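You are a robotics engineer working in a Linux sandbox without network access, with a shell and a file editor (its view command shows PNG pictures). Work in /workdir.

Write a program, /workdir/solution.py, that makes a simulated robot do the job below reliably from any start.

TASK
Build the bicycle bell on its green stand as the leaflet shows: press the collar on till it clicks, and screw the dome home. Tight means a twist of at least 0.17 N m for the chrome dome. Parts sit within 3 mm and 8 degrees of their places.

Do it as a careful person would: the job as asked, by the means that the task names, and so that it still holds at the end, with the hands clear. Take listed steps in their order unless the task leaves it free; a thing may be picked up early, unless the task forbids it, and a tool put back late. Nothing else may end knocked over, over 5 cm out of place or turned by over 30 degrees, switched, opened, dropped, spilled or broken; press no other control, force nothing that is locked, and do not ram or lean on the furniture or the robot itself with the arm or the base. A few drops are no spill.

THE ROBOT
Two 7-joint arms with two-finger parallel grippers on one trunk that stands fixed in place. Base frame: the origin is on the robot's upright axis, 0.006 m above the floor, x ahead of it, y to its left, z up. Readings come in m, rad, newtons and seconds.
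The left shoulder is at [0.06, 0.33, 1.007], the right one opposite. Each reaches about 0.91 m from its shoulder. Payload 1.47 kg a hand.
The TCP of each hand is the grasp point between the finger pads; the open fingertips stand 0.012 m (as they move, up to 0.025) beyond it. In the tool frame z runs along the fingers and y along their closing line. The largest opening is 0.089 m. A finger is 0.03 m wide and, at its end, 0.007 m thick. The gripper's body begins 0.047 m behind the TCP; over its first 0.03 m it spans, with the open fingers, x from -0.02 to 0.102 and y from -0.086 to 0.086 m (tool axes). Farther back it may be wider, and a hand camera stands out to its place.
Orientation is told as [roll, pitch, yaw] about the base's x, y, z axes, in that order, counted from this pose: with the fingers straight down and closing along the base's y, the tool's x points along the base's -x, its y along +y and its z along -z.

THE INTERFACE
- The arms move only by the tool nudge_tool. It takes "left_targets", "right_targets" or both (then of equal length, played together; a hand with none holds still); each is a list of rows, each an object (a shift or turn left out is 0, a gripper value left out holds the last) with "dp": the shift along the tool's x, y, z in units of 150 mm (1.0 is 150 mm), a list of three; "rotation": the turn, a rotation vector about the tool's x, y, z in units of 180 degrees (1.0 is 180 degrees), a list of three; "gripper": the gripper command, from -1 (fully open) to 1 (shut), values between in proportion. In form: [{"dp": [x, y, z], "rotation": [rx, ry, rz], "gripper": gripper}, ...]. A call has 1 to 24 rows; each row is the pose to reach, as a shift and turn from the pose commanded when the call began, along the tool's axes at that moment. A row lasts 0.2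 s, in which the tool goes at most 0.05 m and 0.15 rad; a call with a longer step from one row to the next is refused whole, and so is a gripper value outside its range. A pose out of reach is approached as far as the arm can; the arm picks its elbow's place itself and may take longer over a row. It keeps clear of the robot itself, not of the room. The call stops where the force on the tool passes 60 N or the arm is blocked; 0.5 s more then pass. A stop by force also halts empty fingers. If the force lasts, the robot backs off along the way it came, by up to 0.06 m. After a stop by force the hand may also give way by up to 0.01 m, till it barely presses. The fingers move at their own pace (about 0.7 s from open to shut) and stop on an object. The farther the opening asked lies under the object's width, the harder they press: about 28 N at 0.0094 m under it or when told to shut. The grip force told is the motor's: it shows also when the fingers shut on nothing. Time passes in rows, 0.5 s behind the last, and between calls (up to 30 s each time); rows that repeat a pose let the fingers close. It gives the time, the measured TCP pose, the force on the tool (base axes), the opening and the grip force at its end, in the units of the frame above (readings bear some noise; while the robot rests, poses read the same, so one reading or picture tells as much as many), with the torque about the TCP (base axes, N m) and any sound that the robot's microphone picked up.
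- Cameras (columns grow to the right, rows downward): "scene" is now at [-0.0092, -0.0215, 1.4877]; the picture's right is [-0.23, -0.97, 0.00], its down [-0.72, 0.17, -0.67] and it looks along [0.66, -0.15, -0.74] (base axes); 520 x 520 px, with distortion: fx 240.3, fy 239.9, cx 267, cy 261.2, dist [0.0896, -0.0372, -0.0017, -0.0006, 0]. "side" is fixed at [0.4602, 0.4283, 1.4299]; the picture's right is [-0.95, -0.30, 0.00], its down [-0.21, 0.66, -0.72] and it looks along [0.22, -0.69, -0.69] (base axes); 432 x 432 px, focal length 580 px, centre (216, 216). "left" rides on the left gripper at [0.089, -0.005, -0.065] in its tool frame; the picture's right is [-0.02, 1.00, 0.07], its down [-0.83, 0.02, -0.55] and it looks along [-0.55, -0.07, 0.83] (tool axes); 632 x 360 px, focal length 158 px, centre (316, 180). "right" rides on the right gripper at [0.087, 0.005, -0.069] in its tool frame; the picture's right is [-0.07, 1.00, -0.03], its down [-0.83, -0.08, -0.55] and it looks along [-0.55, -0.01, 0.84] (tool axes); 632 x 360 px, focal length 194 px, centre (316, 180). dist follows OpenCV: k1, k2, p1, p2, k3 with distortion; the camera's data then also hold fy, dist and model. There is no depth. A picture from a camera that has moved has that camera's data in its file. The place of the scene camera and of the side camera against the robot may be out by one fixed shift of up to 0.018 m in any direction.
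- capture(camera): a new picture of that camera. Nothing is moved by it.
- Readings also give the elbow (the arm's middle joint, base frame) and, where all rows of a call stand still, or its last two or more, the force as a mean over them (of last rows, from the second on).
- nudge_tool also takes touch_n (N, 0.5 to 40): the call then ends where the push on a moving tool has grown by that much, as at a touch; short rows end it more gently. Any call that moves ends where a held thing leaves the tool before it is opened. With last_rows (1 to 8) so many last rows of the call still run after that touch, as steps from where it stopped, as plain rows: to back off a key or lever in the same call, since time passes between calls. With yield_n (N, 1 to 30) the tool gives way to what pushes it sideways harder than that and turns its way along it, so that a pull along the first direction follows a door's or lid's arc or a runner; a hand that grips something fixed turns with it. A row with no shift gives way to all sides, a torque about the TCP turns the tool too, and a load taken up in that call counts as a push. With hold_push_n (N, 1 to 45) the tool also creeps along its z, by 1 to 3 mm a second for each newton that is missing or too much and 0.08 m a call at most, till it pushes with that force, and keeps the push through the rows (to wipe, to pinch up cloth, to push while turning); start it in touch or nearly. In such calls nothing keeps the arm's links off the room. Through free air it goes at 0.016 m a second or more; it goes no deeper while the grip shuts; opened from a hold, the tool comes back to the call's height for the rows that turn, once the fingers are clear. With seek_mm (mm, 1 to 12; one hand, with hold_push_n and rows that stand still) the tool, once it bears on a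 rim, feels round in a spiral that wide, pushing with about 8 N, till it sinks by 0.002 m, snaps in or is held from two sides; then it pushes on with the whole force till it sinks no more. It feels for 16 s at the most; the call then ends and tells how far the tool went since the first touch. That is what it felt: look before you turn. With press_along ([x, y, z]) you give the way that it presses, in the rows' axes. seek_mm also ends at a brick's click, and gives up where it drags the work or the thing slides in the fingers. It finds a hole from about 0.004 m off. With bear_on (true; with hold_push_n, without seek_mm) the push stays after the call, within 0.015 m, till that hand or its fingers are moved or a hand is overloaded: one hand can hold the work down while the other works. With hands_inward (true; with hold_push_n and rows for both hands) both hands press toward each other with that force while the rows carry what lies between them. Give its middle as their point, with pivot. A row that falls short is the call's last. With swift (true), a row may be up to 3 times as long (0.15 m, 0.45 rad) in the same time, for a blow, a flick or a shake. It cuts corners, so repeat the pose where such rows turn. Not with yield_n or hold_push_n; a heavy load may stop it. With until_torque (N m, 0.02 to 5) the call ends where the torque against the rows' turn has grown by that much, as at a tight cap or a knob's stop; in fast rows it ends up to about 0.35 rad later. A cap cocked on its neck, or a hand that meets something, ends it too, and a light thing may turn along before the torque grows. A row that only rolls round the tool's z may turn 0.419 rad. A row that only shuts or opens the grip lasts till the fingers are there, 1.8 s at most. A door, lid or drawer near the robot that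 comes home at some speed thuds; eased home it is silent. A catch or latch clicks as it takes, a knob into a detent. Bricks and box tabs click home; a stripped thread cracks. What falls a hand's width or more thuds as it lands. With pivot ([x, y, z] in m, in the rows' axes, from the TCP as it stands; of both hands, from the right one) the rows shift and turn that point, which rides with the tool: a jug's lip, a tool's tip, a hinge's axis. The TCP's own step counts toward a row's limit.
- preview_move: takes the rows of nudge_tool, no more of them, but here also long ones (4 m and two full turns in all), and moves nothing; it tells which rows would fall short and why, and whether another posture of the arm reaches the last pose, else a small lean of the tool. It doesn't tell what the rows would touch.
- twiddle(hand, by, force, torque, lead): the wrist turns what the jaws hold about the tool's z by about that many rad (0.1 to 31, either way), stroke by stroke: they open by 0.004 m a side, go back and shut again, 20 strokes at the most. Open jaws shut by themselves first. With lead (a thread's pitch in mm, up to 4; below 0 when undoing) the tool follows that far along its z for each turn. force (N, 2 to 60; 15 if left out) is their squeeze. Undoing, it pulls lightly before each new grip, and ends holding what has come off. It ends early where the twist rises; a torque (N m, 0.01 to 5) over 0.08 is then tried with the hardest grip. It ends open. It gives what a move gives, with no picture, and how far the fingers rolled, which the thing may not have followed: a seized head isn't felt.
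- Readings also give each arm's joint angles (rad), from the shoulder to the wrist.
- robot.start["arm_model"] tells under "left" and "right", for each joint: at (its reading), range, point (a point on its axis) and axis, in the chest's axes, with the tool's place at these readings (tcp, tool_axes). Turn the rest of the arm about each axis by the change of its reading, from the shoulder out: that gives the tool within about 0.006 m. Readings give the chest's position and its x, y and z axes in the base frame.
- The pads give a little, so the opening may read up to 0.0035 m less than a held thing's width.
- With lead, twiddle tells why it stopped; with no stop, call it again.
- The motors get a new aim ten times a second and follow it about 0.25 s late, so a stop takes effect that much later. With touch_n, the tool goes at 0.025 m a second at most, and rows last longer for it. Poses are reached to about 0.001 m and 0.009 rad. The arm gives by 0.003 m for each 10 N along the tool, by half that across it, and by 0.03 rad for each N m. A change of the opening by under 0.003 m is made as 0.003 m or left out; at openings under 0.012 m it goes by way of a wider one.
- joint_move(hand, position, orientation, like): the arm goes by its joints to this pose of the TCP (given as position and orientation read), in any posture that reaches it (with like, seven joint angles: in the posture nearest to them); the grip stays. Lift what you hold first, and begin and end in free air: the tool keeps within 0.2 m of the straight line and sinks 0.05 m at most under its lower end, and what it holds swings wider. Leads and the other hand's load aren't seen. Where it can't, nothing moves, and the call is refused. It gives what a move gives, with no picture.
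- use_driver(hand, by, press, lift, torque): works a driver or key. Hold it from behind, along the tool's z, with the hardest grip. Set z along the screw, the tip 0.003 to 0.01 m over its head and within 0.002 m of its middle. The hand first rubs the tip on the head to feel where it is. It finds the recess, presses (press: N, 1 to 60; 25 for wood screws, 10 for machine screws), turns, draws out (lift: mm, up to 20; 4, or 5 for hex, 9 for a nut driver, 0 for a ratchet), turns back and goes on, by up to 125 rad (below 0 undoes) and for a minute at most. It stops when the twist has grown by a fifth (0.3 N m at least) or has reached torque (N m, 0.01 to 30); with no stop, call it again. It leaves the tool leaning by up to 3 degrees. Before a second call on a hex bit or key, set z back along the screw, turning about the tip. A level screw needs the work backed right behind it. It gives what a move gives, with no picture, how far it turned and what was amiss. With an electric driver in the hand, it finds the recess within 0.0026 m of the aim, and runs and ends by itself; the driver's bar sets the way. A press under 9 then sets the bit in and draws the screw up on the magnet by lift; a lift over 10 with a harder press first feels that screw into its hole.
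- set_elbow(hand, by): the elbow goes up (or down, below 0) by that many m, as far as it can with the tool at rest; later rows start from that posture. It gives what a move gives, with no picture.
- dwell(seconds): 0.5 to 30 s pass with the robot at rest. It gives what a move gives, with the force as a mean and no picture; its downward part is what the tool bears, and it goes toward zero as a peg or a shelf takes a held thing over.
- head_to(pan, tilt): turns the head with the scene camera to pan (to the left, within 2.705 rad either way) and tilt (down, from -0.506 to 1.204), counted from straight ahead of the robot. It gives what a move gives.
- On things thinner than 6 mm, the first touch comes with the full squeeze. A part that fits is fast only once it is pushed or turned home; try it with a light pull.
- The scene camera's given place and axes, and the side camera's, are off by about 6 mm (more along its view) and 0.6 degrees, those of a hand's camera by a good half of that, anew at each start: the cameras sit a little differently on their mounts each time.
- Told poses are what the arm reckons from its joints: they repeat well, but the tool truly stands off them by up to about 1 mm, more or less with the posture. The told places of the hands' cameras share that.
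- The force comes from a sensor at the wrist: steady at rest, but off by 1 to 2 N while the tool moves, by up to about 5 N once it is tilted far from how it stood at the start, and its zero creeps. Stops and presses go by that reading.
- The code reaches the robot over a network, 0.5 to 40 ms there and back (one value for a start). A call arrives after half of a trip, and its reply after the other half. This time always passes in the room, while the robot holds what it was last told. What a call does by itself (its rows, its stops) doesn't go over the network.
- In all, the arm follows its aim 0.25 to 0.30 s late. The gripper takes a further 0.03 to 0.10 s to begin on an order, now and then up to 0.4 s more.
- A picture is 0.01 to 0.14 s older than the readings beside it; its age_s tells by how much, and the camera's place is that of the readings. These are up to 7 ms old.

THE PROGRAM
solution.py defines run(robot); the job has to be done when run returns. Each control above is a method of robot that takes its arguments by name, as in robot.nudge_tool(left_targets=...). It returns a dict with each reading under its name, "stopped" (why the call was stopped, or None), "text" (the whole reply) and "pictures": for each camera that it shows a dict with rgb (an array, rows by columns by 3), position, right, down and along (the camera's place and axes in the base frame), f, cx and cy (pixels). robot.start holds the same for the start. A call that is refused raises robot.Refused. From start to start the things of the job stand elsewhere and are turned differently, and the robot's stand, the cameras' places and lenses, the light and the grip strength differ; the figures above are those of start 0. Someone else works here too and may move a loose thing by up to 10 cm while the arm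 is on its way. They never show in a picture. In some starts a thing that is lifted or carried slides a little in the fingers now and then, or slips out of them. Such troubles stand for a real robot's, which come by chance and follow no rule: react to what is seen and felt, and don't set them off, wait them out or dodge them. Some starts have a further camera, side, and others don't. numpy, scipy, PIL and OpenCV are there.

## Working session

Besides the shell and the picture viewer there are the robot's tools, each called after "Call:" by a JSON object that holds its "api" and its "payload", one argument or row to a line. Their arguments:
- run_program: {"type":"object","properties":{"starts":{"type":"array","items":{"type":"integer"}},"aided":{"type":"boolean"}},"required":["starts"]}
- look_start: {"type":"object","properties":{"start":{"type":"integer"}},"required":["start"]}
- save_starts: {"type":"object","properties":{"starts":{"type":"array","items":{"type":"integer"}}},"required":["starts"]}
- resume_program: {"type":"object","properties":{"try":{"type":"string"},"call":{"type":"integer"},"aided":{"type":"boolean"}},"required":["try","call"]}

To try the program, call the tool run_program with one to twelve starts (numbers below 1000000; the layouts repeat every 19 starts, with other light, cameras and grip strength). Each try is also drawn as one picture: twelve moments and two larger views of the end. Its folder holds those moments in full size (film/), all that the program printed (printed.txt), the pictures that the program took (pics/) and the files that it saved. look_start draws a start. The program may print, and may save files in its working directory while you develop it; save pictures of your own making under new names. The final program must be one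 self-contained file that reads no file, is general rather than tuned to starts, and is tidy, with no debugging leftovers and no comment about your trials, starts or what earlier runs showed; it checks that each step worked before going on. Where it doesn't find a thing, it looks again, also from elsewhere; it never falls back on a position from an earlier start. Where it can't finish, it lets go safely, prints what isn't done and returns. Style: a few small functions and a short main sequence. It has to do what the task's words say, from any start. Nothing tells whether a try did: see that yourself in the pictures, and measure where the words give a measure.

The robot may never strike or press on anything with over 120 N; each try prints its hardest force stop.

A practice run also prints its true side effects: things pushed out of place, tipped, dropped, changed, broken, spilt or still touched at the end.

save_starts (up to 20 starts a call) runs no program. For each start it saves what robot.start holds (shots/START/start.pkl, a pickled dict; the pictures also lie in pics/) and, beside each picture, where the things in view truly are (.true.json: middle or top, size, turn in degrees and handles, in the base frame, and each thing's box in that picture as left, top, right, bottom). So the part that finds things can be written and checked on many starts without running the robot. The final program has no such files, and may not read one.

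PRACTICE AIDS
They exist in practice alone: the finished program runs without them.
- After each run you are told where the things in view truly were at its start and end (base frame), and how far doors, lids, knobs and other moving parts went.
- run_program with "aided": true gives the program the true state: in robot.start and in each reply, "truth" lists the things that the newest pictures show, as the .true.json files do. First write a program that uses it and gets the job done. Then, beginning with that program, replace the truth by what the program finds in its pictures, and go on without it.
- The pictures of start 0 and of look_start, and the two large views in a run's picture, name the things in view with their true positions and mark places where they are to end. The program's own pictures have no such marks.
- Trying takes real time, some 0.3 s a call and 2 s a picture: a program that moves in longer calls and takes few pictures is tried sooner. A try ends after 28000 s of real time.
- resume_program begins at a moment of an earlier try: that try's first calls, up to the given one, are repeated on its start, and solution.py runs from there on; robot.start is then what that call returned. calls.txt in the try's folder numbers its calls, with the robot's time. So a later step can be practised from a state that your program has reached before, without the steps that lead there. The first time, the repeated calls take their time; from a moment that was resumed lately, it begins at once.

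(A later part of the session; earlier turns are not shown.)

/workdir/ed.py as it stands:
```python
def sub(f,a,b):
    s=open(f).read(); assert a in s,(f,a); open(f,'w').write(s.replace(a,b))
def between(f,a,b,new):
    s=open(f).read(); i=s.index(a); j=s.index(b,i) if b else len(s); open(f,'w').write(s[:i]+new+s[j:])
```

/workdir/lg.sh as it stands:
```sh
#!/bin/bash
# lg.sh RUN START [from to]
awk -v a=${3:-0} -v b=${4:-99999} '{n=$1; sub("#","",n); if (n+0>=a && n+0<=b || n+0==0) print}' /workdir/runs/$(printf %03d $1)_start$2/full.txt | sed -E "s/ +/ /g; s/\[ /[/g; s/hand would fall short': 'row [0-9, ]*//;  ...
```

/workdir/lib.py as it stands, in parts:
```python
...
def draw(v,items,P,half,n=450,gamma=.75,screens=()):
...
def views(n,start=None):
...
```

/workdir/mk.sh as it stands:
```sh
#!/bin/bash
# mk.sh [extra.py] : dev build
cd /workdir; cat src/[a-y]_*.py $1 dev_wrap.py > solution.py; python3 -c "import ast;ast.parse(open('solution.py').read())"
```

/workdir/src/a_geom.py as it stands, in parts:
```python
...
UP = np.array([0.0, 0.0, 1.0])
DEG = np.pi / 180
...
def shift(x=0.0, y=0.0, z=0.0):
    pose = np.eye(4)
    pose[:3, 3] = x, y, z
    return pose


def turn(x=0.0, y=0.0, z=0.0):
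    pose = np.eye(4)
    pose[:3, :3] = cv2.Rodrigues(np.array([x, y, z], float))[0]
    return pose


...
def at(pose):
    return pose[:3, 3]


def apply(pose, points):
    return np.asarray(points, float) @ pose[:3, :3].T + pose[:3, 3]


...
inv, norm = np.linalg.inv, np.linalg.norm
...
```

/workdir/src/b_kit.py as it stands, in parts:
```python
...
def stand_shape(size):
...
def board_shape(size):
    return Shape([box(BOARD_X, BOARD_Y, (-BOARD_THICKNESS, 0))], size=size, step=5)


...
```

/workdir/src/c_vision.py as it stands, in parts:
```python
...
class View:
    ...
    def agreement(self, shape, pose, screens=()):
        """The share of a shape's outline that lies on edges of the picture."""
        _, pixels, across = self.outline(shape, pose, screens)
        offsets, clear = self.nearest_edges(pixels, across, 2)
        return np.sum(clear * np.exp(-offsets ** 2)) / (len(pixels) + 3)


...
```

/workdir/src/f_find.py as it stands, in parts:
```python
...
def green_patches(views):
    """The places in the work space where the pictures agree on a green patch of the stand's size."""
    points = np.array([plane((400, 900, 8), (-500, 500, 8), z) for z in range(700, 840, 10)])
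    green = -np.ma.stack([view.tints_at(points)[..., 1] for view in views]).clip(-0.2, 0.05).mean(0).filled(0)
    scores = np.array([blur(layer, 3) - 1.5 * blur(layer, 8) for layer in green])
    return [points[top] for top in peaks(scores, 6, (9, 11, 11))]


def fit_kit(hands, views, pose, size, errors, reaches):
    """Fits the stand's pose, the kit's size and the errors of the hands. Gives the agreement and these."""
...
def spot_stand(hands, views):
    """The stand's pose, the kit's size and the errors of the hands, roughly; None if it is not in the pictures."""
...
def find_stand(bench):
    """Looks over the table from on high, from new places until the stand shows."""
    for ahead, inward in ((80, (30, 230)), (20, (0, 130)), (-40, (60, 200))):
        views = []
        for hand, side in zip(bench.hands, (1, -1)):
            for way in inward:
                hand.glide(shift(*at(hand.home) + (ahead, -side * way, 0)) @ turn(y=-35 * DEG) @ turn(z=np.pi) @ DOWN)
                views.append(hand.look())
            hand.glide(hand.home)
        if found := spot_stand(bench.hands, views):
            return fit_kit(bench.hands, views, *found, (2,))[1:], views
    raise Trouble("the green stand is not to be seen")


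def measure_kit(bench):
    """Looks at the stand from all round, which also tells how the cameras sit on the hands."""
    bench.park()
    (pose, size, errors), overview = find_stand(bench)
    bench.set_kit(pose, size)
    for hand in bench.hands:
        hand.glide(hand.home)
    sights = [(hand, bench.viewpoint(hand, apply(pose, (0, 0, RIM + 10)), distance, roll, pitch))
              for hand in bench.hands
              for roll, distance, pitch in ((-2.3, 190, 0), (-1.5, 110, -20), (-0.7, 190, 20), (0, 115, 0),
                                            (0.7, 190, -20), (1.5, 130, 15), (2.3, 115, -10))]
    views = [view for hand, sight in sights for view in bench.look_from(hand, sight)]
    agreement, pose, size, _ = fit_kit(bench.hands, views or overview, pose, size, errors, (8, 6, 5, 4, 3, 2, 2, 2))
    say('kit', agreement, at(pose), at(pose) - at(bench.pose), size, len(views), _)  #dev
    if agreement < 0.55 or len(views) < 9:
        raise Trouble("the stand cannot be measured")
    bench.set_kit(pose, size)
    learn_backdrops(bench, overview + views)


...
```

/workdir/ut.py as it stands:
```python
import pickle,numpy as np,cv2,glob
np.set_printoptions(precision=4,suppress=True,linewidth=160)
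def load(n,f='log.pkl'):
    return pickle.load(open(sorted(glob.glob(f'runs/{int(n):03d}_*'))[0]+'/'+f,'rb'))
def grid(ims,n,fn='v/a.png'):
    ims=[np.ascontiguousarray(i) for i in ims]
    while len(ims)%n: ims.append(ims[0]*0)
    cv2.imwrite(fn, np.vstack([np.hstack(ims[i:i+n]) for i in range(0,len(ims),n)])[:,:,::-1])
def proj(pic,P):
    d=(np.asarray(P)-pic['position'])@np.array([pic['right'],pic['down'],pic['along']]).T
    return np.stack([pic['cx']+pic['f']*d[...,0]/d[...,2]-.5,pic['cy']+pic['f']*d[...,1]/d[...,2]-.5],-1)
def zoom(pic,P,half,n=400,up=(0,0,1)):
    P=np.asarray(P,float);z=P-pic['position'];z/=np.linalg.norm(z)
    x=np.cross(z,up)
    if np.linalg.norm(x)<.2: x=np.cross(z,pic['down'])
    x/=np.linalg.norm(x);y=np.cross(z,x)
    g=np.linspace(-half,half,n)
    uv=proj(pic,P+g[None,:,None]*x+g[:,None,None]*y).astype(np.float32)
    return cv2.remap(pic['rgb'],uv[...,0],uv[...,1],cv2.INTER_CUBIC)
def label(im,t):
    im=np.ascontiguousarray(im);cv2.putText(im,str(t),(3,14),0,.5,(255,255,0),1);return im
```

View /workdir/runs/038_start78/film.png

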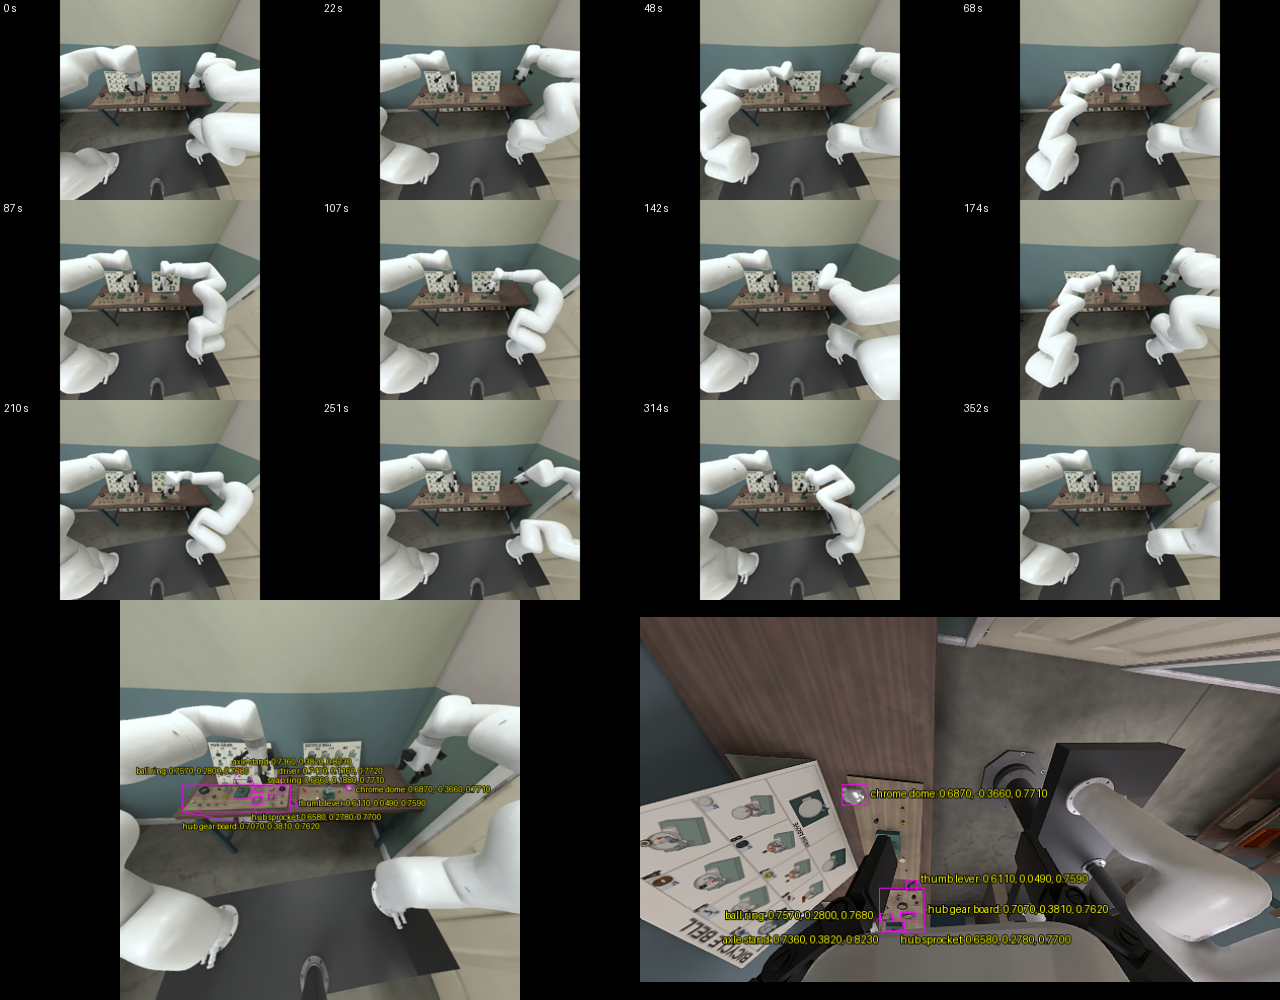

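```bash
cd /workdir && cat > /tmp/only_measure.py <<'E'

def build(bench):
    pass
E
./mk.sh /tmp/only_measure.py && grep -n "def agreement" -B1 -A22 src/c_vision.py
```

```text
80-
81:    def agreement(self, shape, pose, screens=()):
82-        """The share of a shape's outline that lies on edges of the picture."""
83-        _, pixels, across = self.outline(shape, pose, screens)
84-        offsets, clear = self.nearest_edges(pixels, across, 2)
85-        return np.sum(clear * np.exp(-offsets ** 2)) / (len(pixels) + 3)
86-
87-
88-def fit(layers, place, spread, reaches):
89-    """Finds the parameters that put outlines on the pictures' edges.
90-
91-    A layer is (view, shape, screens), and place(parameters) gives the pose of each. The parameters are
92-    expected within their spread of zero. Each round looks for edges within one of the reaches (pixels).
93-    """
94-    spread = np.asarray(spread, float)
95-    state = np.zeros(len(spread))
96-    for reach in reaches:
97-        matches, clear = [], []
98-        for (view, shape, screens), pose in zip(layers, place(state * spread)):
99-            points, pixels, across = view.outline(shape, pose, screens)
100-            offsets, weights = view.nearest_edges(pixels, across, reach)
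101-            matches.append((view, points, pixels + offsets[:, None] * across, across))
102-            clear.append(weights)
103-
```

Call:
{"api": "run_program", "payload": {
  "starts": [78],
  "aided": true
}}

```text
start 78: the program ran to its end; ended at 353 s after 193 calls; force stops 0; side effects: none; picture: runs/039_start78/film.png
truly, at the start (base frame, m): thumb lever middle [0.611, 0.049, 0.759], turned -175.0 degrees; lever spring middle [0.682, -0.127, 0.77], turned 141.0 degrees; cog middle [0.613, -0.117, 0.77], turned -116.0 degrees; spinner middle [0.704, -0.037, 0.77], turned -151.0 degrees; striker ring middle [0.586, -0.273, 0.77], turned -84.0 degrees; striker ring middle [0.579, -0.319, 0.77], turned 96.0 degrees; collar middle [0.655, -0.283, 0.77], turned 82.0 degrees; chrome dome middle [0.687, -0.366, 0.771], turned -40.0 degrees; bell base middle [0.637, -0.201, 0.802], turned -98.0 degrees; bicycle bell board middle [0.634, -0.2, 0.761], turned -98.0 degrees; black lock nut middle [0.609, 0.119, 0.77], turned -96.0 degrees; lock washer middle [0.605, 0.174, 0.771], turned -96.0 degrees
truly, at the end (base frame, m): thumb lever middle [0.611, 0.049, 0.759], turned -175.0 degrees; lever spring middle [0.682, -0.127, 0.77], turned 141.0 degrees; cog middle [0.613, -0.117, 0.77], turned -116.0 degrees; spinner middle [0.704, -0.037, 0.77], turned -151.0 degrees; striker ring middle [0.586, -0.273, 0.77], turned -84.0 degrees; striker ring middle [0.579, -0.319, 0.77], turned 96.0 degrees; collar middle [0.655, -0.283, 0.77], turned 82.0 degrees; chrome dome middle [0.687, -0.366, 0.771], turned -40.0 degrees; black lock nut middle [0.609, 0.119, 0.77], turned -96.0 degrees; hub cone middle [0.669, 0.113, 0.771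], turned -96.0 degrees; snap ring middle [0.666, 0.188, 0.771], turned -96.0 degrees; hub sprocket middle [0.658, 0.278, 0.77], turned -96.0 degrees; driver middle [0.74, 0.116, 0.772], turned -96.0 degrees; ball ring middle [0.757, 0.28, 0.768], turned -96.0 degrees; axle stand middle [0.736, 0.382, 0.823], turned -96.0 degrees; hub gear board middle [0.707, 0.381, 0.762], turned -96.0 degrees
Trouble: the stand cannot be measured
Trouble: the stand cannot be measured
Trouble: the stand cannot be measured
Not done: lever, spring, cog, spinner, ring, ring, collar, dome
```

```bash
cd /workdir && W=700 ./lg.sh 39 78; sed -n 1,80p src/c_vision.py; grep -h "kit " runs/03[4-7]_*/full.txt | awk '{print $3}' | sort -n | tr '\n' ' '
```

```text
#62 kit 0.55 [638.27 -200.5 761.06] [-1.2 -0.23 0.93] 0.91 14 [-0.2 -0.88 0.32 0.27 -0.28 -0.11 -0.91 0.12 -0.41 -4.26 0.88 -5.7 0.16 -0.21 0.28 0.92 -0.13 0.39]
Trouble: the stand cannot be measured
#124 kit 0.54 [638.39 -200.36 761.55] [-0.56 -0.33 1.98] 0.91 14 [-0.04 -0.61 0.31 0.32 -0.35 -0.07 -0.74 0.34 -0.11 -4.08 0.59 -5.62 0.17 -0.27 0.34 0.74 -0.34 0.11]
Trouble: the stand cannot be measured
#186 kit 0.54 [638.29 -200.32 761.65] [-0.59 -0.33 2.39] 0.91 14 [-0.16 -0.65 0.38 0.3 -0.3 -0.1 -0.67 0.41 -0.14 -4.31 0.8 -5.58 0.21 -0.2 0.29 0.68 -0.41 0.13]
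Trouble: the stand cannot be measured
Not done: lever, spring, cog, spinner, ring, ring, collar, dome


# ---------------------------------------------------------------- pictures

CONTRASTS = np.array([[0.33, 0.34, 0.33], [1, -1, 0], [0.35, 0.35, -0.7]], np.float32)
TINTS = np.array([[0.33, 0.34, 0.33], [1, -1, 0], [0, 1, -1]], np.float32)
GLARE = 5.45


def camera_pose(picture):
    pose = shift(*1000 * np.array(picture["position"]))
    pose[:3, :3] = np.transpose([picture["right"], picture["down"], picture["along"]])
    return pose


def sample(image, pixels, how=cv2.INTER_LINEAR):
    """The image's values at an array of (column, row) places."""
    flat = pixels.reshape(-1, 2).astype(np.float32)
    padded = np.vstack([flat, np.zeros((1000 - len(flat) % 1000, 2), np.float32)]).reshape(-1, 1000, 2)
    values = cv2.remap(image, padded, None, how, borderMode=cv2.BORDER_REPLICATE)
    return values.reshape(-1, *image.shape[2:])[:len(flat)].reshape(*pixels.shape[:-1], *image.shape[2:])


class View:
    """A picture from a hand's camera."""

    def __init__(self, picture, hand):
        self.hand, self.rgb, self.focal = hand, picture["rgb"], picture["f"]
        self.centre = np.array([picture["cx"], picture["cy"]]) - 0.5
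        self.told_tool = camera_pose(picture) @ inv(hand.told_mount)
        self.opening = hand.opening
        self.contrasts = cv2.GaussianBlur(self.rgb.astype(np.float32) @ CONTRASTS.T, (0, 0), 0.7)
        self.tints = np.log(self.rgb.astype(np.float32) + 8) @ TINTS.T
        self.likeness = {}

    @property
    def tool(self):
        return shift(*self.hand.arm_error) @ self.told_tool

    @property
    def camera(self):
        return self.tool @ self.hand.mount

    def pixels(self, points, pose=np.eye(4)):
        local = apply(inv(self.camera) @ pose, points)
        return self.centre + self.focal * local[..., :2] / local[..., 2:].clip(1)

    def shows(self, points, screens=()):
        """Which of the points are in the picture, and hidden neither by the jaws nor by the screens."""
        pixels = self.pixels(points)
        shown = ((pixels > 3) & (pixels < np.array(self.rgb.shape[1::-1]) - (4, 50))).all(1)
        for shape, pose in [(jaw_shape(max(0, round(self.opening - 1))), self.tool @ shift(z=0.6)), *screens]:
            shown[shown] = ~shape.hides(apply(inv(pose), points[shown]), apply(inv(pose), at(self.camera)))
        return shown

    def tints_at(self, points, screens=()):
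        """Brightness, red over green and green over blue (as logarithms); masked where out of sight."""
        hidden = ~self.shows(points.reshape(-1, 3), screens)
        return np.ma.array(sample(self.tints, self.pixels(points)), mask=hidden.repeat(3))

    def outline(self, shape, pose, screens=()):
        """The visible edge points of a shape, their pixels, and the directions across the edges there."""
        index = shape.outline(apply(inv(pose), at(self.camera)))
        index = index[self.shows(apply(pose, shape.points[index]), screens)] if screens is not None else index
        points = shape.points[index]
        pixels = self.pixels(points, pose)
        along = unit(self.pixels(points + 0.1 * shape.tangents[index], pose) - pixels)
        return points, pixels, along[:, ::-1] * (1, -1)

    def nearest_edges(self, pixels, across, reach):
        """How far across from each pixel the picture has an edge, and how clear that is (0 to 1)."""
        offsets = np.arange(-reach - 1, reach + 1.1, 0.5)
        line = sample(self.contrasts, pixels[:, None] + offsets[:, None] * across[:, None], cv2.INTER_CUBIC)
        slope = norm(line[:, 2:] - line[:, :-2], axis=2) / (line[..., 0].mean(1, keepdims=True) + 30)
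        before, here, after, offsets = slope[:, :-2], slope[:, 1:-1], slope[:, 2:], offsets[2:-2]
        clear = (here >= before) * (here >= after) * here ** 2 / (here ** 2 + 0.06 ** 2)
        best = np.arange(len(pixels)), np.argmax(clear * np.exp(-2 * (offsets / reach) ** 2), axis=1)
        between = (after[best] - before[best]) / (2 * here[best] - before[best] - after[best] + 1e-9)
        return offsets[best[1]] + 0.25 * between.clip(-1, 1), clear[best]

0.55 0.59 0.61 0.62 0.63 0.64 0.64 0.65 0.65 0.66 0.66 0.67 0.67 0.67 0.68 0.68 0.69 0.7 0.7 0.7 0.71 0.71 0.71 0.71 
```

```bash
cd /workdir && cat > t33.py <<'E'
from lib import *
b,V=views(39,78)
print(b.size, at(b.pose), [ (h.mount_error,h.arm_error) for h in b.hands])
ov=V[:4];vs=V[4:18]
found=spot_stand(b.hands,ov)
a,pose,size,err=fit_kit(b.hands,ov,*found,(2,))
print(a,size,err)
a,pose,size,err=fit_kit(b.hands,vs,pose,size,err,(8,6,5,4,3,2,2,2))
print(a,size,err,at(pose))
for k in range(2):
    a,pose,size,err=fit_kit(b.hands,vs,pose,size,err,(5,4,3,2,2,2))
    print(a,size,err,at(pose))
st,bo=stand_shape(size),board_shape(size)
print([round(v.agreement(st,pose),2) for v in vs]);print([round(v.agreement(bo,pose,[(st,pose)]),2) for v in vs])
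ims=[draw(v,[(st,pose),(bo,pose)],apply(pose,(0,0,30)),h) for v,h in zip([vs[1],vs[3],vs[8],vs[10],vs[0],vs[9]],(60,60,60,60,260,260))]
cv2.imwrite('v/a.png',cv2.cvtColor(np.vstack([np.hstack(ims[:3]),np.hstack(ims[3:])]),cv2.COLOR_RGB2BGR))
E
python3 t33.py; grep -h "kit " runs/03[0-7]_*/full.txt | cut -c1-250 | sort -k3 -n | head -8; grep -l "kit 0.55" runs/03*/full.txt
```

```text
0.9154562343293855 [ 638.88 -199.99  759.26] [(array([-0.16, -0.65,  0.38,  0.3 , -0.3 , -0.1 ]), array([-0.67,  0.41, -0.14])), (array([-4.31,  0.8 , -5.58,  0.21, -0.2 ,  0.29]), array([ 0.68, -0.41,  0.13]))]
0.6007764333632687 0.9133857426231514 [-0.25 -0.48  0.6   0.23 -0.32 -0.26 -0.09 -0.1  -0.11 -4.38  1.35 -5.69  0.51 -0.16  0.3   0.09  0.09  0.1 ]
0.5457534952525948 0.9111318533246231 [-0.2  -0.89  0.32  0.26 -0.28 -0.11 -0.91  0.12 -0.41 -4.25  0.89 -5.7   0.16 -0.21  0.28  0.91 -0.13  0.4 ] [ 638.26 -200.49  761.07]
0.5485639389236538 0.9118489826330838 [-0.17 -0.91  0.3   0.27 -0.3  -0.1  -0.97  0.14 -0.48 -4.23  0.73 -5.68  0.13 -0.22  0.29  0.97 -0.15  0.47] [ 638.27 -200.5   760.87]
0.5492089664496081 0.9119228127118341 [-0.17 -0.92  0.3   0.27 -0.29 -0.1  -0.98  0.15 -0.49 -4.23  0.7  -5.67  0.13 -0.22  0.29  0.98 -0.15  0.48] [ 638.27 -200.5   760.84]
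[np.float64(0.35), np.float64(0.41), np.float64(0.34), np.float64(0.47), np.float64(0.39), np.float64(0.47), np.float64(0.37), np.float64(0.46), np.float64(0.49), np.float64(0.38), np.float64(0.53), np.float64(0.43), np.float64(0.49), np.float64(0.42)]
[np.float64(0.54), np.float64(0.72), np.float64(0.71), np.float64(0.71), np.float64(0.65), np.float64(0.65), np.float64(0.66), np.float64(0.69), np.float64(0.64), np.float64(0.77), np.float64(0.68), np.float64(0.7), np.float64(0.67), np.float64(0.62)]
#62 kit 0.55 [ 638.48 -200.37  761.1 ] [-1.52  0.61  1.04] 0.91 14 [ 3.94 -0.95  3.83  0.2  -0.31  0.13  0.05 -0.63  0.42 -2.57 -0.29 -3.6   0.32 -0.05 -0.25 -0.05  0.62 -0.42]
#62 kit 0.59 [ 705.05 -110.42  747.  ] [-0.27 -0.04  1.5 ] 1.0 14 [ 1.89 -2.13  0.33  0.25 -0.45  0.19 -0.19 -0.12 -0.21  0.51  0.01  8.05  0.04 -0.15 -0.12  0.19  0.12  0.21]
#62 kit 0.61 [ 652.95 -168.35  763.27] [-0.26  0.48  1.67] 1.01 14 [ 0.57 -1.66 -1.66 -0.23  0.12 -0.17 -0.12 -0.1  -0.92  1.74 -0.32  3.45  0.07 -0.04 -0.04  0.12  0.1   0.9 ]
#62 kit 0.62 [ 705.81 -224.3   754.31] [ 0.06 -0.38 -0.28] 0.92 14 [-0.08  2.05  1.68 -0.41 -0.05  0.06  0.38  0.   -0.34 -1.14 -3.13 -3.87 -0.24 -0.06  0.17 -0.38 -0.01  0.32]
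#62 kit 0.63 [ 697.51 -157.18  754.49] [-0.19 -0.08  0.47] 1.01 14 [  1.62  -2.09  -1.13  -0.07  -0.65   0.01  -0.45  -0.62   0.35  -2.13   1.84 -12.59   0.17  -0.23  -0.23   0.46   0.6   -0.37]
#62 kit 0.64 [ 638.55 -200.12  760.59] [-0.73  0.16  1.02] 0.91 14 [-1.53  0.02  4.29  0.33 -0.17  0.15 -0.21  0.29 -0.02  0.62  3.55  6.95  0.2   0.09 -0.02  0.21 -0.3   0.01]
#62 kit 0.64 [713.71  91.25 748.32] [-0.56 -0.55  1.15] 1.06 14 [-0.16 -1.87  2.21 -0.4   0.12  0.45 -0.24  0.45 -0.35 -2.63  2.93 -3.52 -0.04  0.26  0.16  0.24 -0.45  0.33]
#62 kit 0.65 [639.58 178.79 760.36] [-1.1   0.32  1.04] 0.97 14 [ 0.21 -2.23 -0.67  0.15  0.41 -0.12  0.16  0.34 -0.05 -2.58  4.81 -4.31 -0.01 -0.13 -0.55 -0.16 -0.33  0.03]
runs/036_start40/full.txt
runs/039_start78/full.txt
```

View /workdir/v/a.png

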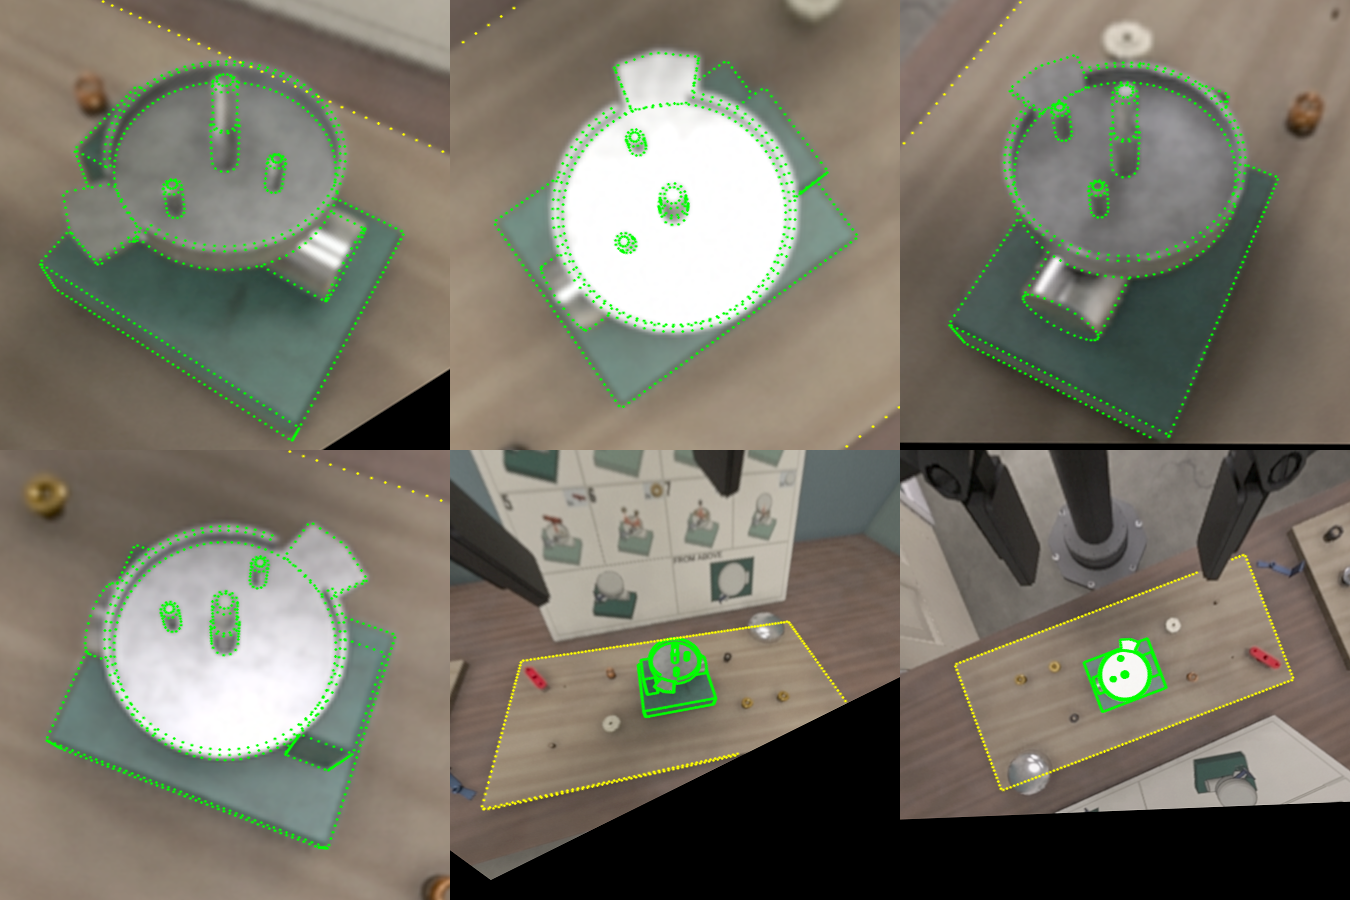

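```bash
cd /workdir && cat > t34.py <<'E'
from lib import *
import sys
from multiprocessing import Pool
def job(a):
    r,s=a
    b,V=views(r,s)
    ov=V[:4];vs=V[4:18]
    out=[]
    for point in green_patches(ov)[:4]:
        facing = np.arctan2(point[1], point[0]) - np.pi / 2
        poses = [shift(*point + z * UP) @ turn(z=facing + skew * DEG) for z in (-8, 12) for skew in (-10, 0, 10)]
        fits = [fit_kit(b.hands, ov, pose, 1.0, np.zeros(18), (10, 8, 8, 6, 5, 4, 3, 2)) for pose in poses]
        out.append(max(fits,key=lambda f:f[0]))
    best=max(out,key=lambda f:f[0])
    g=fit_kit(b.hands,vs,*best[1:],(8,6,5,4,3,2,2,2))
    bad=[]
    for d in (shift(15,0,0),shift(0,25,0),turn(z=15*DEG),shift(8,8,0)):
        f=fit_kit(b.hands,vs,best[1]@d,*best[2:],(8,6,5,4,3,2,2,2)); bad.append((round(f[0],2),round(norm(at(f[1])-at(g[1])),1)))
    return s,[round(float(f[0]),2) for f in out],round(float(g[0]),2),[(float(a),float(c)) for a,c in bad]
with Pool(4) as p:
    for o in p.imap(job,[(39,78),(36,40),(36,44),(36,48),(37,65),(37,74),(37,75),(37,72)]): print(o)
E
time python3 t34.py; grep -n "agreement" src/*.py | grep -v "#dev"
```

```text
(78, [0.14, 0.6, 0.14, 0.11], 0.55, [(0.32, 12.4), (0.15, 23.7), (0.18, 0.5), (0.55, 0.1)])
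(40, [0.16, 0.62, 0.13, 0.11], 0.55, [(0.32, 13.5), (0.16, 24.1), (0.18, 0.9), (0.2, 6.8)])
(44, [0.07, 0.72, 0.04, 0.13], 0.67, [(0.37, 13.3), (0.2, 25.2), (0.25, 0.5), (0.27, 6.9)])
(48, [0.23, 0.74, 0.24, 0.12], 0.7, [(0.41, 12.8), (0.2, 25.6), (0.27, 0.6), (0.26, 12.1)])
(65, [0.06, 0.71, 0.08, 0.14], 0.68, [(0.41, 12.9), (0.25, 25.2), (0.23, 0.1), (0.2, 10.2)])
(74, [0.2, 0.18, 0.75, 0.22], 0.71, [(0.41, 12.8), (0.24, 24.7), (0.26, 0.3), (0.36, 6.4)])
(75, [0.2, 0.2, 0.7, 0.21], 0.66, [(0.39, 13.8), (0.21, 23.6), (0.23, 0.2), (0.55, 2.8)])
(72, [0.16, 0.16, 0.7, 0.11], 0.67, [(0.4, 12.9), (0.22, 22.7), (0.23, 0.8), (0.29, 9.8)])
src/c_vision.py:81:    def agreement(self, shape, pose, screens=()):
src/f_find.py:24:    """Fits the stand's pose, the kit's size and the errors of the hands. Gives the agreement and these."""
src/f_find.py:40:    shares = [view.agreement(shape, pose, screens) for (view, shape, screens), pose in zip(layers, place(change))]
src/f_find.py:50:        agreement, *best = max(fits, key=lambda found: found[0])
src/f_find.py:51:        if agreement > 0.45:
src/f_find.py:82:    agreement, pose, size, _ = fit_kit(bench.hands, views or overview, pose, size, errors, (8, 6, 5, 4, 3, 2, 2, 2))
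src/f_find.py:84:    if agreement < 0.55 or len(views) < 9:
src/f_find.py:197:    edges = np.mean([view.agreement(part.shape, pose, screens) for view in views])
src/f_find.py:273:        return np.mean([view.agreement(bench.stand, pose, screens) for view in views]), pose
src/f_find.py:279:    agreement, pose = max(found, key=lambda one: one[0])
src/f_find.py:282:    if agreement < 0.3:
src/h_build.py:105:        return weight * view.agreement(hand.load.shape, pose), pose
real	3m21.745s
user	6m36.481s
sys	0m3.239s
```

```bash
cd /workdir && python3 - <<'E'
from ed import sub
f='src/f_find.py'
sub(f,"return fit_kit(bench.hands, views, *found, (2,))[1:], views","return fit_kit(bench.hands, views, *found, (2,)), views")
sub(f,"    (pose, size, errors), overview = find_stand(bench)\n","    (expected, pose, size, errors), overview = find_stand(bench)\n")
sub(f,"if agreement < 0.55 or len(views) < 9:","if agreement < 0.8 * expected or len(views) < 9:")
sub(f,"say('kit', agreement, at(pose)","say('kit', agreement, expected, at(pose)")
E
sed -n 186,300p src/f_find.py
```

```text
    """The first poses that differ from each other."""
    kept = []
    for pose in poses:
        if len(kept) < count and all(np.trace((inv(other) @ pose @ same)[:3, :3]) < 2.9
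                                     for other in kept for same in part.twins):
            kept.append(pose)
    return kept


def match(views, part, pose, screens):
    """How well the pictures show the part at this pose (0 to 1). Chrome mirrors the board, so its edges are faint."""
    edges = np.mean([view.agreement(part.shape, pose, screens) for view in views])
    return edges * np.sqrt(colour_cover(views, part, pose[None])[0]) * (1.3 if part.name == "dome" else 1)


def in_sight(views, part, pose, screens):
    return np.mean([view.shows(apply(pose, part.flesh), screens) for view in views]) > 0.5


def recognise(bench, views, part, spot):
    """How well the part is seen near the spot, and its pose."""
    screens = bench.things(part)[1:]

    def standing(pose):
        pose = fit_pose(views, part.shape, pose, [2, 2, 0.1, 0.001, 0.001, 10], screens=screens)
        return 1.15 * match(views, part, pose, screens), pose

    def lying(pose):
        for reaches in ((5, 4, 3, 2), (3, 2, 2)):
            skin = apply(pose, part.shape.sparse)
            pose = shift(z=-max(0, np.min(skin[:, 2] - bench.ground.under(skin)))) @ pose
            pose = fit_pose(views, part.shape, pose, [2, 2, 0.2, 5, 5, 10], reaches, screens)
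        return match(views, part, pose, screens), pose

    def free(pose):
        inside = [shape.distances(apply(inv(place) @ pose, part.flesh)) < -0.5 for shape, place in bench.things(part)]
        return np.any(inside, axis=0).mean() < 0.5 and all(
            norm(apply(pose, part.shape.middle) - other.middle()) > 10
            for other in bench.parts if other.name == part.name and other is not part and not other.lost)

    upright = [place for place in [bench.seat(part), *bench.pegs(part)] if norm(at(place) - spot) < 22]
    upright += list(climb(bench, views, part, spot, 0, 30)[:6:2])
    tipped = distinct(part, climb(bench, views, part, spot, 0.1, 40), 2)
    if part.name == "dome":
        middle = apply(tipped[0], part.shape.middle)
        tipped = [lowest_pose(bench, part, middle + offset) for offset in box((-6, 0, 6), (-6, 0, 6), (0,))]
        tipped += [shift(*at(pose)[:2], bench.ground.under(at(pose))) @ part.flip for pose in tipped]
    else:
        tipped += distinct(part, climb(bench, views, part, spot, 1, 200), 10)
    if not part.lost:
        tipped.append(part.pose)
    found = [(quality * free(pose), pose) for quality, pose in [*map(standing, upright), *map(lying, tipped)]]
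    quality, pose = max(found, key=lambda one: one[0])
    # The collar looks alike both ways up, so it is taken to lie as it last did.
    turned_over = part.name == "collar" and pose[:3, 2] @ (part.pose[:3, 2] + 0.3 * UP) < 0
    return quality, pose @ part.flip if turned_over else pose


def next_edge(bench, views):
    """Where the neighbouring board ends, to the left of the kit."""
    local = plane((-330, bench.size * BOARD_X[0] - 10, 1), (-70, 70, 4), 0)
    unlike = [abs(view.tints_at(apply(bench.board_pose, local)) - view.hand.backdrops[0]).sum(2) for view in views]
    profile = np.ma.median(np.ma.vstack(unlike), axis=0).filled(0)
    return local[0, 2 + np.argmax(profile[4:] - profile[:-4]), 0]


def search(bench, views, part):
    """Looks through pictures of the bench for a part whose place is not known."""
    found = [(0.2, part.pose)]
    for rank, spot in enumerate(likely_spots(bench, views, part)):
        square = spot + box((-8, 0, 8), (-8, 0, 8), (0,))
        clear = [view for view in views if view.shows(square, [(bench.stand, bench.pose)]).sum() > 5]
        if clear and found[-1][0] < 0.45:
            quality, pose = recognise(bench, clear, part, spot)
            found.append((quality * 0.8 ** rank, pose))
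    quality, part.pose = max(found, key=lambda one: one[0])
    part.lost = quality <= 0.2
    say('search', part.name, np.array([one[0] for one in found[1:]]), check(part))  #dev


def track_stand(bench, views):
    """Keeps up with the stand, which is loose, and with what is fitted on it. Tells how far it has gone."""
    screens = bench.things()[3:] + [(hand.load.shape, hand.pose @ hand.grip) for hand in bench.hands if hand.load]

    def rated(pose, *reaches):
        spread = np.array([1, 1, 0.001, 0.0001, 0.0001, 1]) * max(reaches, default=1)
        pose = fit_pose(views, bench.stand, pose, spread, (*reaches, 4, 3, 2, 2), screens)
        return np.mean([view.agreement(bench.stand, pose, screens) for view in views]), pose

    found = [rated(bench.pose)]
    if found[0][0] < 0.38:
        found += [rated(shift(*(point - at(bench.pose))[:2]) @ bench.pose @ turn(z=skew * DEG), 10, 8, 8, 6, 5)
                  for point in [at(bench.pose), *green_patches(views)[:2]] for skew in range(-45, 46, 15)]
    agreement, pose = max(found, key=lambda one: one[0])
    way = at(pose) - at(bench.pose)
    say(' stand', agreement, len(found), way[:2], heading(inv(bench.pose) @ pose) / DEG)  #dev
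    if agreement < 0.3:
        raise Trouble("the stand is not where it was")
    if len(views) == 1:
        pose = shift(*-way / 2) @ pose
    for part in bench.parts:
        if part.fitted:
            part.pose = pose @ inv(bench.pose) @ part.pose
    bench.pose = pose
    bench.ground = Ground(bench)
    return norm(way)


def swivelled_pose(views, part, screens):
    """The pose of a part that may have turned on its pin."""
    poses = np.array([part.pose @ turn(z=angle * DEG) for angle in sorted(range(-90, 90, 3), key=abs)])
    covers = colour_cover(views, part, poses)
    start = poses[np.argmax(covers > covers.max() - 0.03)]
    change = fit([(view, part.shape, screens) for view in views], lambda change: [start @ nudge(change)] * len(views),
                 [0.15, 0.15, 0.01, 0.001, 0.001, 3], (4, 3, 2, 2))
```

```bash
cd /workdir && grep -n "^def " src/h_build.py && sed -n '/^def hold_stand/,/^def fit_part/p' src/h_build.py
```

```text
8:def grasp(bench, part, plan):
26:def lift(part, plan):
43:def let_go(hand, spare=RELEASE):
50:def set_down(bench, hand, put):
57:def put_away(bench, hand):
66:def turn_over(bench, giver):
84:def push_clear(bench, part):
97:def check_grip(hand, view):
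113:def insert(bench, hand, put):
138:def swivel(hand, put):
146:def tool_at_seat(bench, part):
153:def press_collar(bench, collar):
175:def run_down(hand, dome, start, width, axis):
191:def bearing_poses(bench, hand, turner):
210:def holding_stand(bench, hand, turner):
236:def tighten(hand, width, axis):
254:def screw_dome(bench, dome):
271:def carry_out(bench, part, plan):
285:def make_room(bench, part):
298:def fit_part(bench, part):
315:def next_part(bench):
320:def unfold_arms(bench):
325:def clear_hands(bench):
341:def attempt(step, bench, *arguments):
351:def build(bench):
358:def run(robot):
```

```bash
cd /workdir && sed -n 95,314p src/h_build.py; ./mk.sh
```

```text
def check_grip(hand, view):
    """Sees how the part sits between the pads, where it may have slid."""
    def rated(slide, weight):
        def place(change):
            return [view.tool @ about(fingertip(hand.opening) * UP, nudge(slide + change)) @ hand.grip]

        spread = [0.5, 0.3, 0.5, 0.5, 2, 0.5] if weight == 1 else [1, 0.5, 1.5, 0.5, 6, 0.5]
        pose = place(fit([(view, hand.load.shape, ())], place, spread, (4, 3, 2, 2)))[0]
        return weight * view.agreement(hand.load.shape, pose), pose

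    found = [rated(np.zeros(6), 1)] + [rated(np.array([d / 2, 0, d, 0, 0, 0]), 0.75) for d in (-4, -2, 0, 2, 4)]
    say(' in hand', np.array([one[0] for one in found]), at(inv(view.tool) @ max(found, key=lambda one: one[0])[1]) - at(hand.grip))  #dev
    hand.grip = inv(view.tool) @ max(found, key=lambda one: one[0])[1]
    say('  held', check(hand.load, hand.pose @ hand.grip))  #dev


def insert(bench, hand, put):
    """Lines the held part up with its pin and slides it down; feels for the pin if it does not go."""
    part = hand.load
    bench.move(hand, bench.clear_over(hand, above(put, part.entry + 8)))
    hand.play(hand.line(hand.pose, above(put, part.entry + 5), 4), touch_n=4)
    view = hand.look()
    if track_stand(bench, [view]) > 3:
        raise Trouble("the stand has been moved")
    check_grip(hand, view)
    goal = shift(*at(bench.seat(part)) - at(put @ hand.grip)) @ put
    stages = (part.entry + 3, part.entry + 1, *np.arange(part.entry - 3, part.slack + 1, -5), part.slack - 1)
    hand.lower(goal, stages)
    if part.name == "dome":
        say(' touched', at(hand.pose) - at(goal), hand.force)  #dev
        hand.play([shift(*offset) @ hand.pose for offset in circle(0.8, 0, sides=12)] + [hand.pose] * 3,
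                  hold_push_n=4, press_along=hand.down())
    if at(hand.pose)[2] - at(goal)[2] > PROUD:
        say(' blocked', at(hand.pose) - at(goal), hand.force)  #dev
        hand.play([hand.pose] * 3, hold_push_n=6, seek_mm=4, press_along=hand.down())
    say(' lowered', at(hand.pose) - at(goal), hand.force)  #dev
    if at(hand.pose)[2] - at(goal)[2] > PROUD:
        raise Trouble(f"the {part.name} does not go down its pin")
    let_go(hand)


def swivel(hand, put):
    """Turns a part that is held on its pin."""
    hand.play(hand.line(hand.pose, put, 1) + [put] * 2, touch_n=6)
    let_go(hand)


# ---------------------------------------------------------------- the collar and the dome

def tool_at_seat(bench, part):
    """The hand that best gets at the part on its seat, the width it holds and its pose there."""
    for _, hand, width, _, put in fitting_grips(bench, part):
        return hand, width, put
    raise Trouble(f"no hand gets at the {part.name}")


def press_collar(bench, collar):
    """Presses on the collar with the fingertips, on both sides of the post, until it clicks."""
    (hand, _, goal), opening = tool_at_seat(bench, collar), 5.2 * bench.size + 2.6
    goal[:3, 3] = apply(bench.seat(collar), (0, 0, COLLAR * bench.size)) - fingertip(opening) * goal[:3, 2]
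    bench.set_jaws(hand, opening)
    bench.move(hand, above(goal, 20))
    height = hand.lower(goal, (14, 10, 7, 4, -2))
    say(' touch', height, hand.opening, lean(goal @ DOWN) / DEG)  #dev
    for force in range(5, 46, 5):
        hand.press(force, yield_n=2)
        collar.loose = "snap" not in hand.reply.get("heard", "")
        if not collar.loose:
            break
    say(' pressed', force, collar.loose, at(hand.pose) - at(goal))  #dev
    hand.press(1, yield_n=1.5)
    let_go(hand, 8)
    review(bench, collar, [hand])
    if collar.loose and height < 1:
        collar.pose = collar.pose @ collar.flip
        raise Trouble("the collar went down without a click, as it does when it is upside down")


def run_down(hand, dome, start, width, axis):
    """Turns the dome stroke by stroke until it bears. Ends with open jaws about it, ready for a new stroke."""
    for _ in range(24):
        hand.close_on(width)
        free = hand.play([shift(z=-1.2) @ about(axis, turn(z=-angle)) @ start
                          for angle in np.linspace(0, STROKE, 14)[1:]], until_torque=0.06)
        say(' stroke', at(hand.pose)[2] - at(start)[2], hand.force, hand.torque[2] * 1000, heading(hand.pose @ inv(start)) / DEG)  #dev
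        hand.set_jaws(width + 8)
        hand.glide(above(start, 1.5))
        hand.feel(start)
        if not free:
            return
        dome.turned += STROKE
    raise Trouble("the dome does not draw down")


def bearing_poses(bench, hand, turner):
    """The poses at which shut fingers bear on the stand's foot, those farthest from the turning hand first."""
    sweep = [(hand_shape(round(turner.opening)), about(at(bench.pose), turn(z=-angle)) @ turner.pose)
             for angle in np.linspace(0, SHORT_STROKE, 3)]
    outward, choices = np.arctan2(*(at(bench.pose) - hand.shoulder)[1::-1]), []
    slants = box(range(-45, 46, 15), range(56, 75, 6), (100, 120, 240, 260)) * DEG
    for x, (swing, tilt, roll) in itertools.product((-32, 0, 32), slants):
        tool = turn(z=outward + swing) @ turn(y=-tilt) @ turn(z=roll) @ DOWN
        corner = min(apply(tool, box((-15, 15), (-7, 7), (fingertip(0),))), key=lambda point: point[2])
        pose = shift(*apply(bench.pose, bench.size * np.array([x, -26, FOOT])) - corner) @ tool
        if (hand.reaches(pose, 10) and gap(hand_shape(0), pose, bench.things()[:2]) > 10
                and gap(hand_shape(0), shift(z=4) @ pose, bench.things()[2:]) > 2):
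            choices.append((-gap(hand_shape(0), pose, sweep, 60), pose))
            choices[-1] += ((x, swing, tilt, roll),)  #dev
    say(' bearing', [(round(-choice[0]), choice[2]) for choice in by_cost(choices)[:4]])  #dev
    return [choice[1] for choice in by_cost(choices)]


@contextlib.contextmanager
def holding_stand(bench, hand, turner):
    """Has the free hand hold the stand down, which would else turn with the dome."""
    hand.set_jaws(0)
    for pose in bearing_poses(bench, hand, turner)[:12]:
        over = shift(z=4) @ pose
        route = bench.route(hand, over @ shift(z=-90))
        if route and hand.can_follow(*route, over, pose):
            break
    else:
        raise Trouble("no hand gets at the stand's foot")
    hand.glide(*route, over @ shift(z=-30))
    try:
        if not hand.feel(over, 6) or hand.feel(shift(z=-6) @ pose):
            raise Trouble("the fingers did not come to bear on the stand's foot")
        hand.press(15, bear_on=True)
        say(' bears', at(hand.pose) - at(pose), hand.force, hand.opening, turn_of(inv(pose) @ hand.pose) / DEG)  #dev
        yield
    finally:
        hand.press(1)
        say(' eased', at(hand.pose) - at(pose), hand.force, hand.opening, turn_of(inv(pose) @ hand.pose) / DEG)  #dev
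        hand.glide(shift(z=5) @ hand.pose)
        say(' up', at(hand.pose) - at(pose), hand.force)  #dev
        hand.glide(route[-1], step=10)
        hand.glide(*route[::-1], hand.home)


def tighten(hand, width, axis):
    """Twists the dome on by ever smaller steps; tells whether the twist felt at the wrist has come up to tight."""
    start = hand.pose
    for _ in range(3):
        slack, twist, turned = hand.twist(axis), 0, 0
        hand.close_on(width)
        while twist < TIGHT and turned < SHORT_STROKE:
            step = np.interp(twist, (0, TIGHT), (1.5, 0.5)) * DEG
            hand.play([about(axis, turn(z=-step * share)) @ hand.pose for share in (0.5, 1, 1)])
            twist, turned = hand.twist(axis) - slack, turned + step
            say(' twist', twist * 1000, hand.force, heading(hand.pose @ inv(start)) / DEG, at(hand.pose) - axis)  #dev
        hand.set_jaws(width + 8)
        if twist >= TIGHT:
            return True
        hand.glide(start)
    return False


def screw_dome(bench, dome):
    (hand, width, start), axis = tool_at_seat(bench, dome), at(bench.pose)
    bench.set_jaws(hand, width + 10)
    bench.move(hand, above(start, 25))
    if hand.lower(start, (12, 4, 0)) > 2:
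        raise Trouble("the fingers did not get down to the dome")
    run_down(hand, dome, start, width, axis)
    if dome.turned < 2 * np.pi:
        raise Trouble("the dome bears too soon")
    with holding_stand(bench, bench.other(hand), hand):
        dome.loose = not tighten(hand, width, axis)
    let_go(hand, 0)
    review(bench, dome, [hand])


# ---------------------------------------------------------------- the job

def carry_out(bench, part, plan):
    grasp(bench, part, plan)
    if plan.fits and bench.on_pin(part, 2):
        swivel(plan.hand, plan.put)
        return
    lift(part, plan)
    if plan.fits:
        insert(bench, plan.hand, plan.put)
    elif part.name == "dome" and lean(part.pose) > np.pi / 2:
        turn_over(bench, plan.hand)
    else:
        set_down(bench, plan.hand, plan.put)


def make_room(bench, part):
    """Frees a part that no grip gets at. If it has fallen into the bell, the part that went in last comes off again."""
    mounted = [other for other in bench.parts if bench.on_pin(other)]
    if not (mounted and bench.astray(part)):
        push_clear(bench, part)
        return
    mounted[-1].fitted = False
    bench.ground = Ground(bench)
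    if not (plan := choose_plan(bench, mounted[-1])):
        raise Trouble(f"the {mounted[-1].name} cannot be taken off")
    carry_out(bench, mounted[-1], plan)


def fit_part(bench, part):
    """One go at a part: it either ends fitted or lies better for the next go."""
    locate(bench, part)
    if not (bench.on_pin(part) if part.loose else bench.seated(part)):
        if not (plan := choose_plan(bench, part)):
            make_room(bench, part)
            return
        carry_out(bench, part, plan)
        if plan.fits:
            review(bench, part, [plan.hand])
    if part.loose and bench.on_pin(part):
        {"collar": press_collar, "dome": screw_dome}[part.name](bench, part)
    if part.lost:
        raise Trouble(f"the {part.name} is not on its pin")
    part.fitted = bench.seated(part) and not part.loose
```

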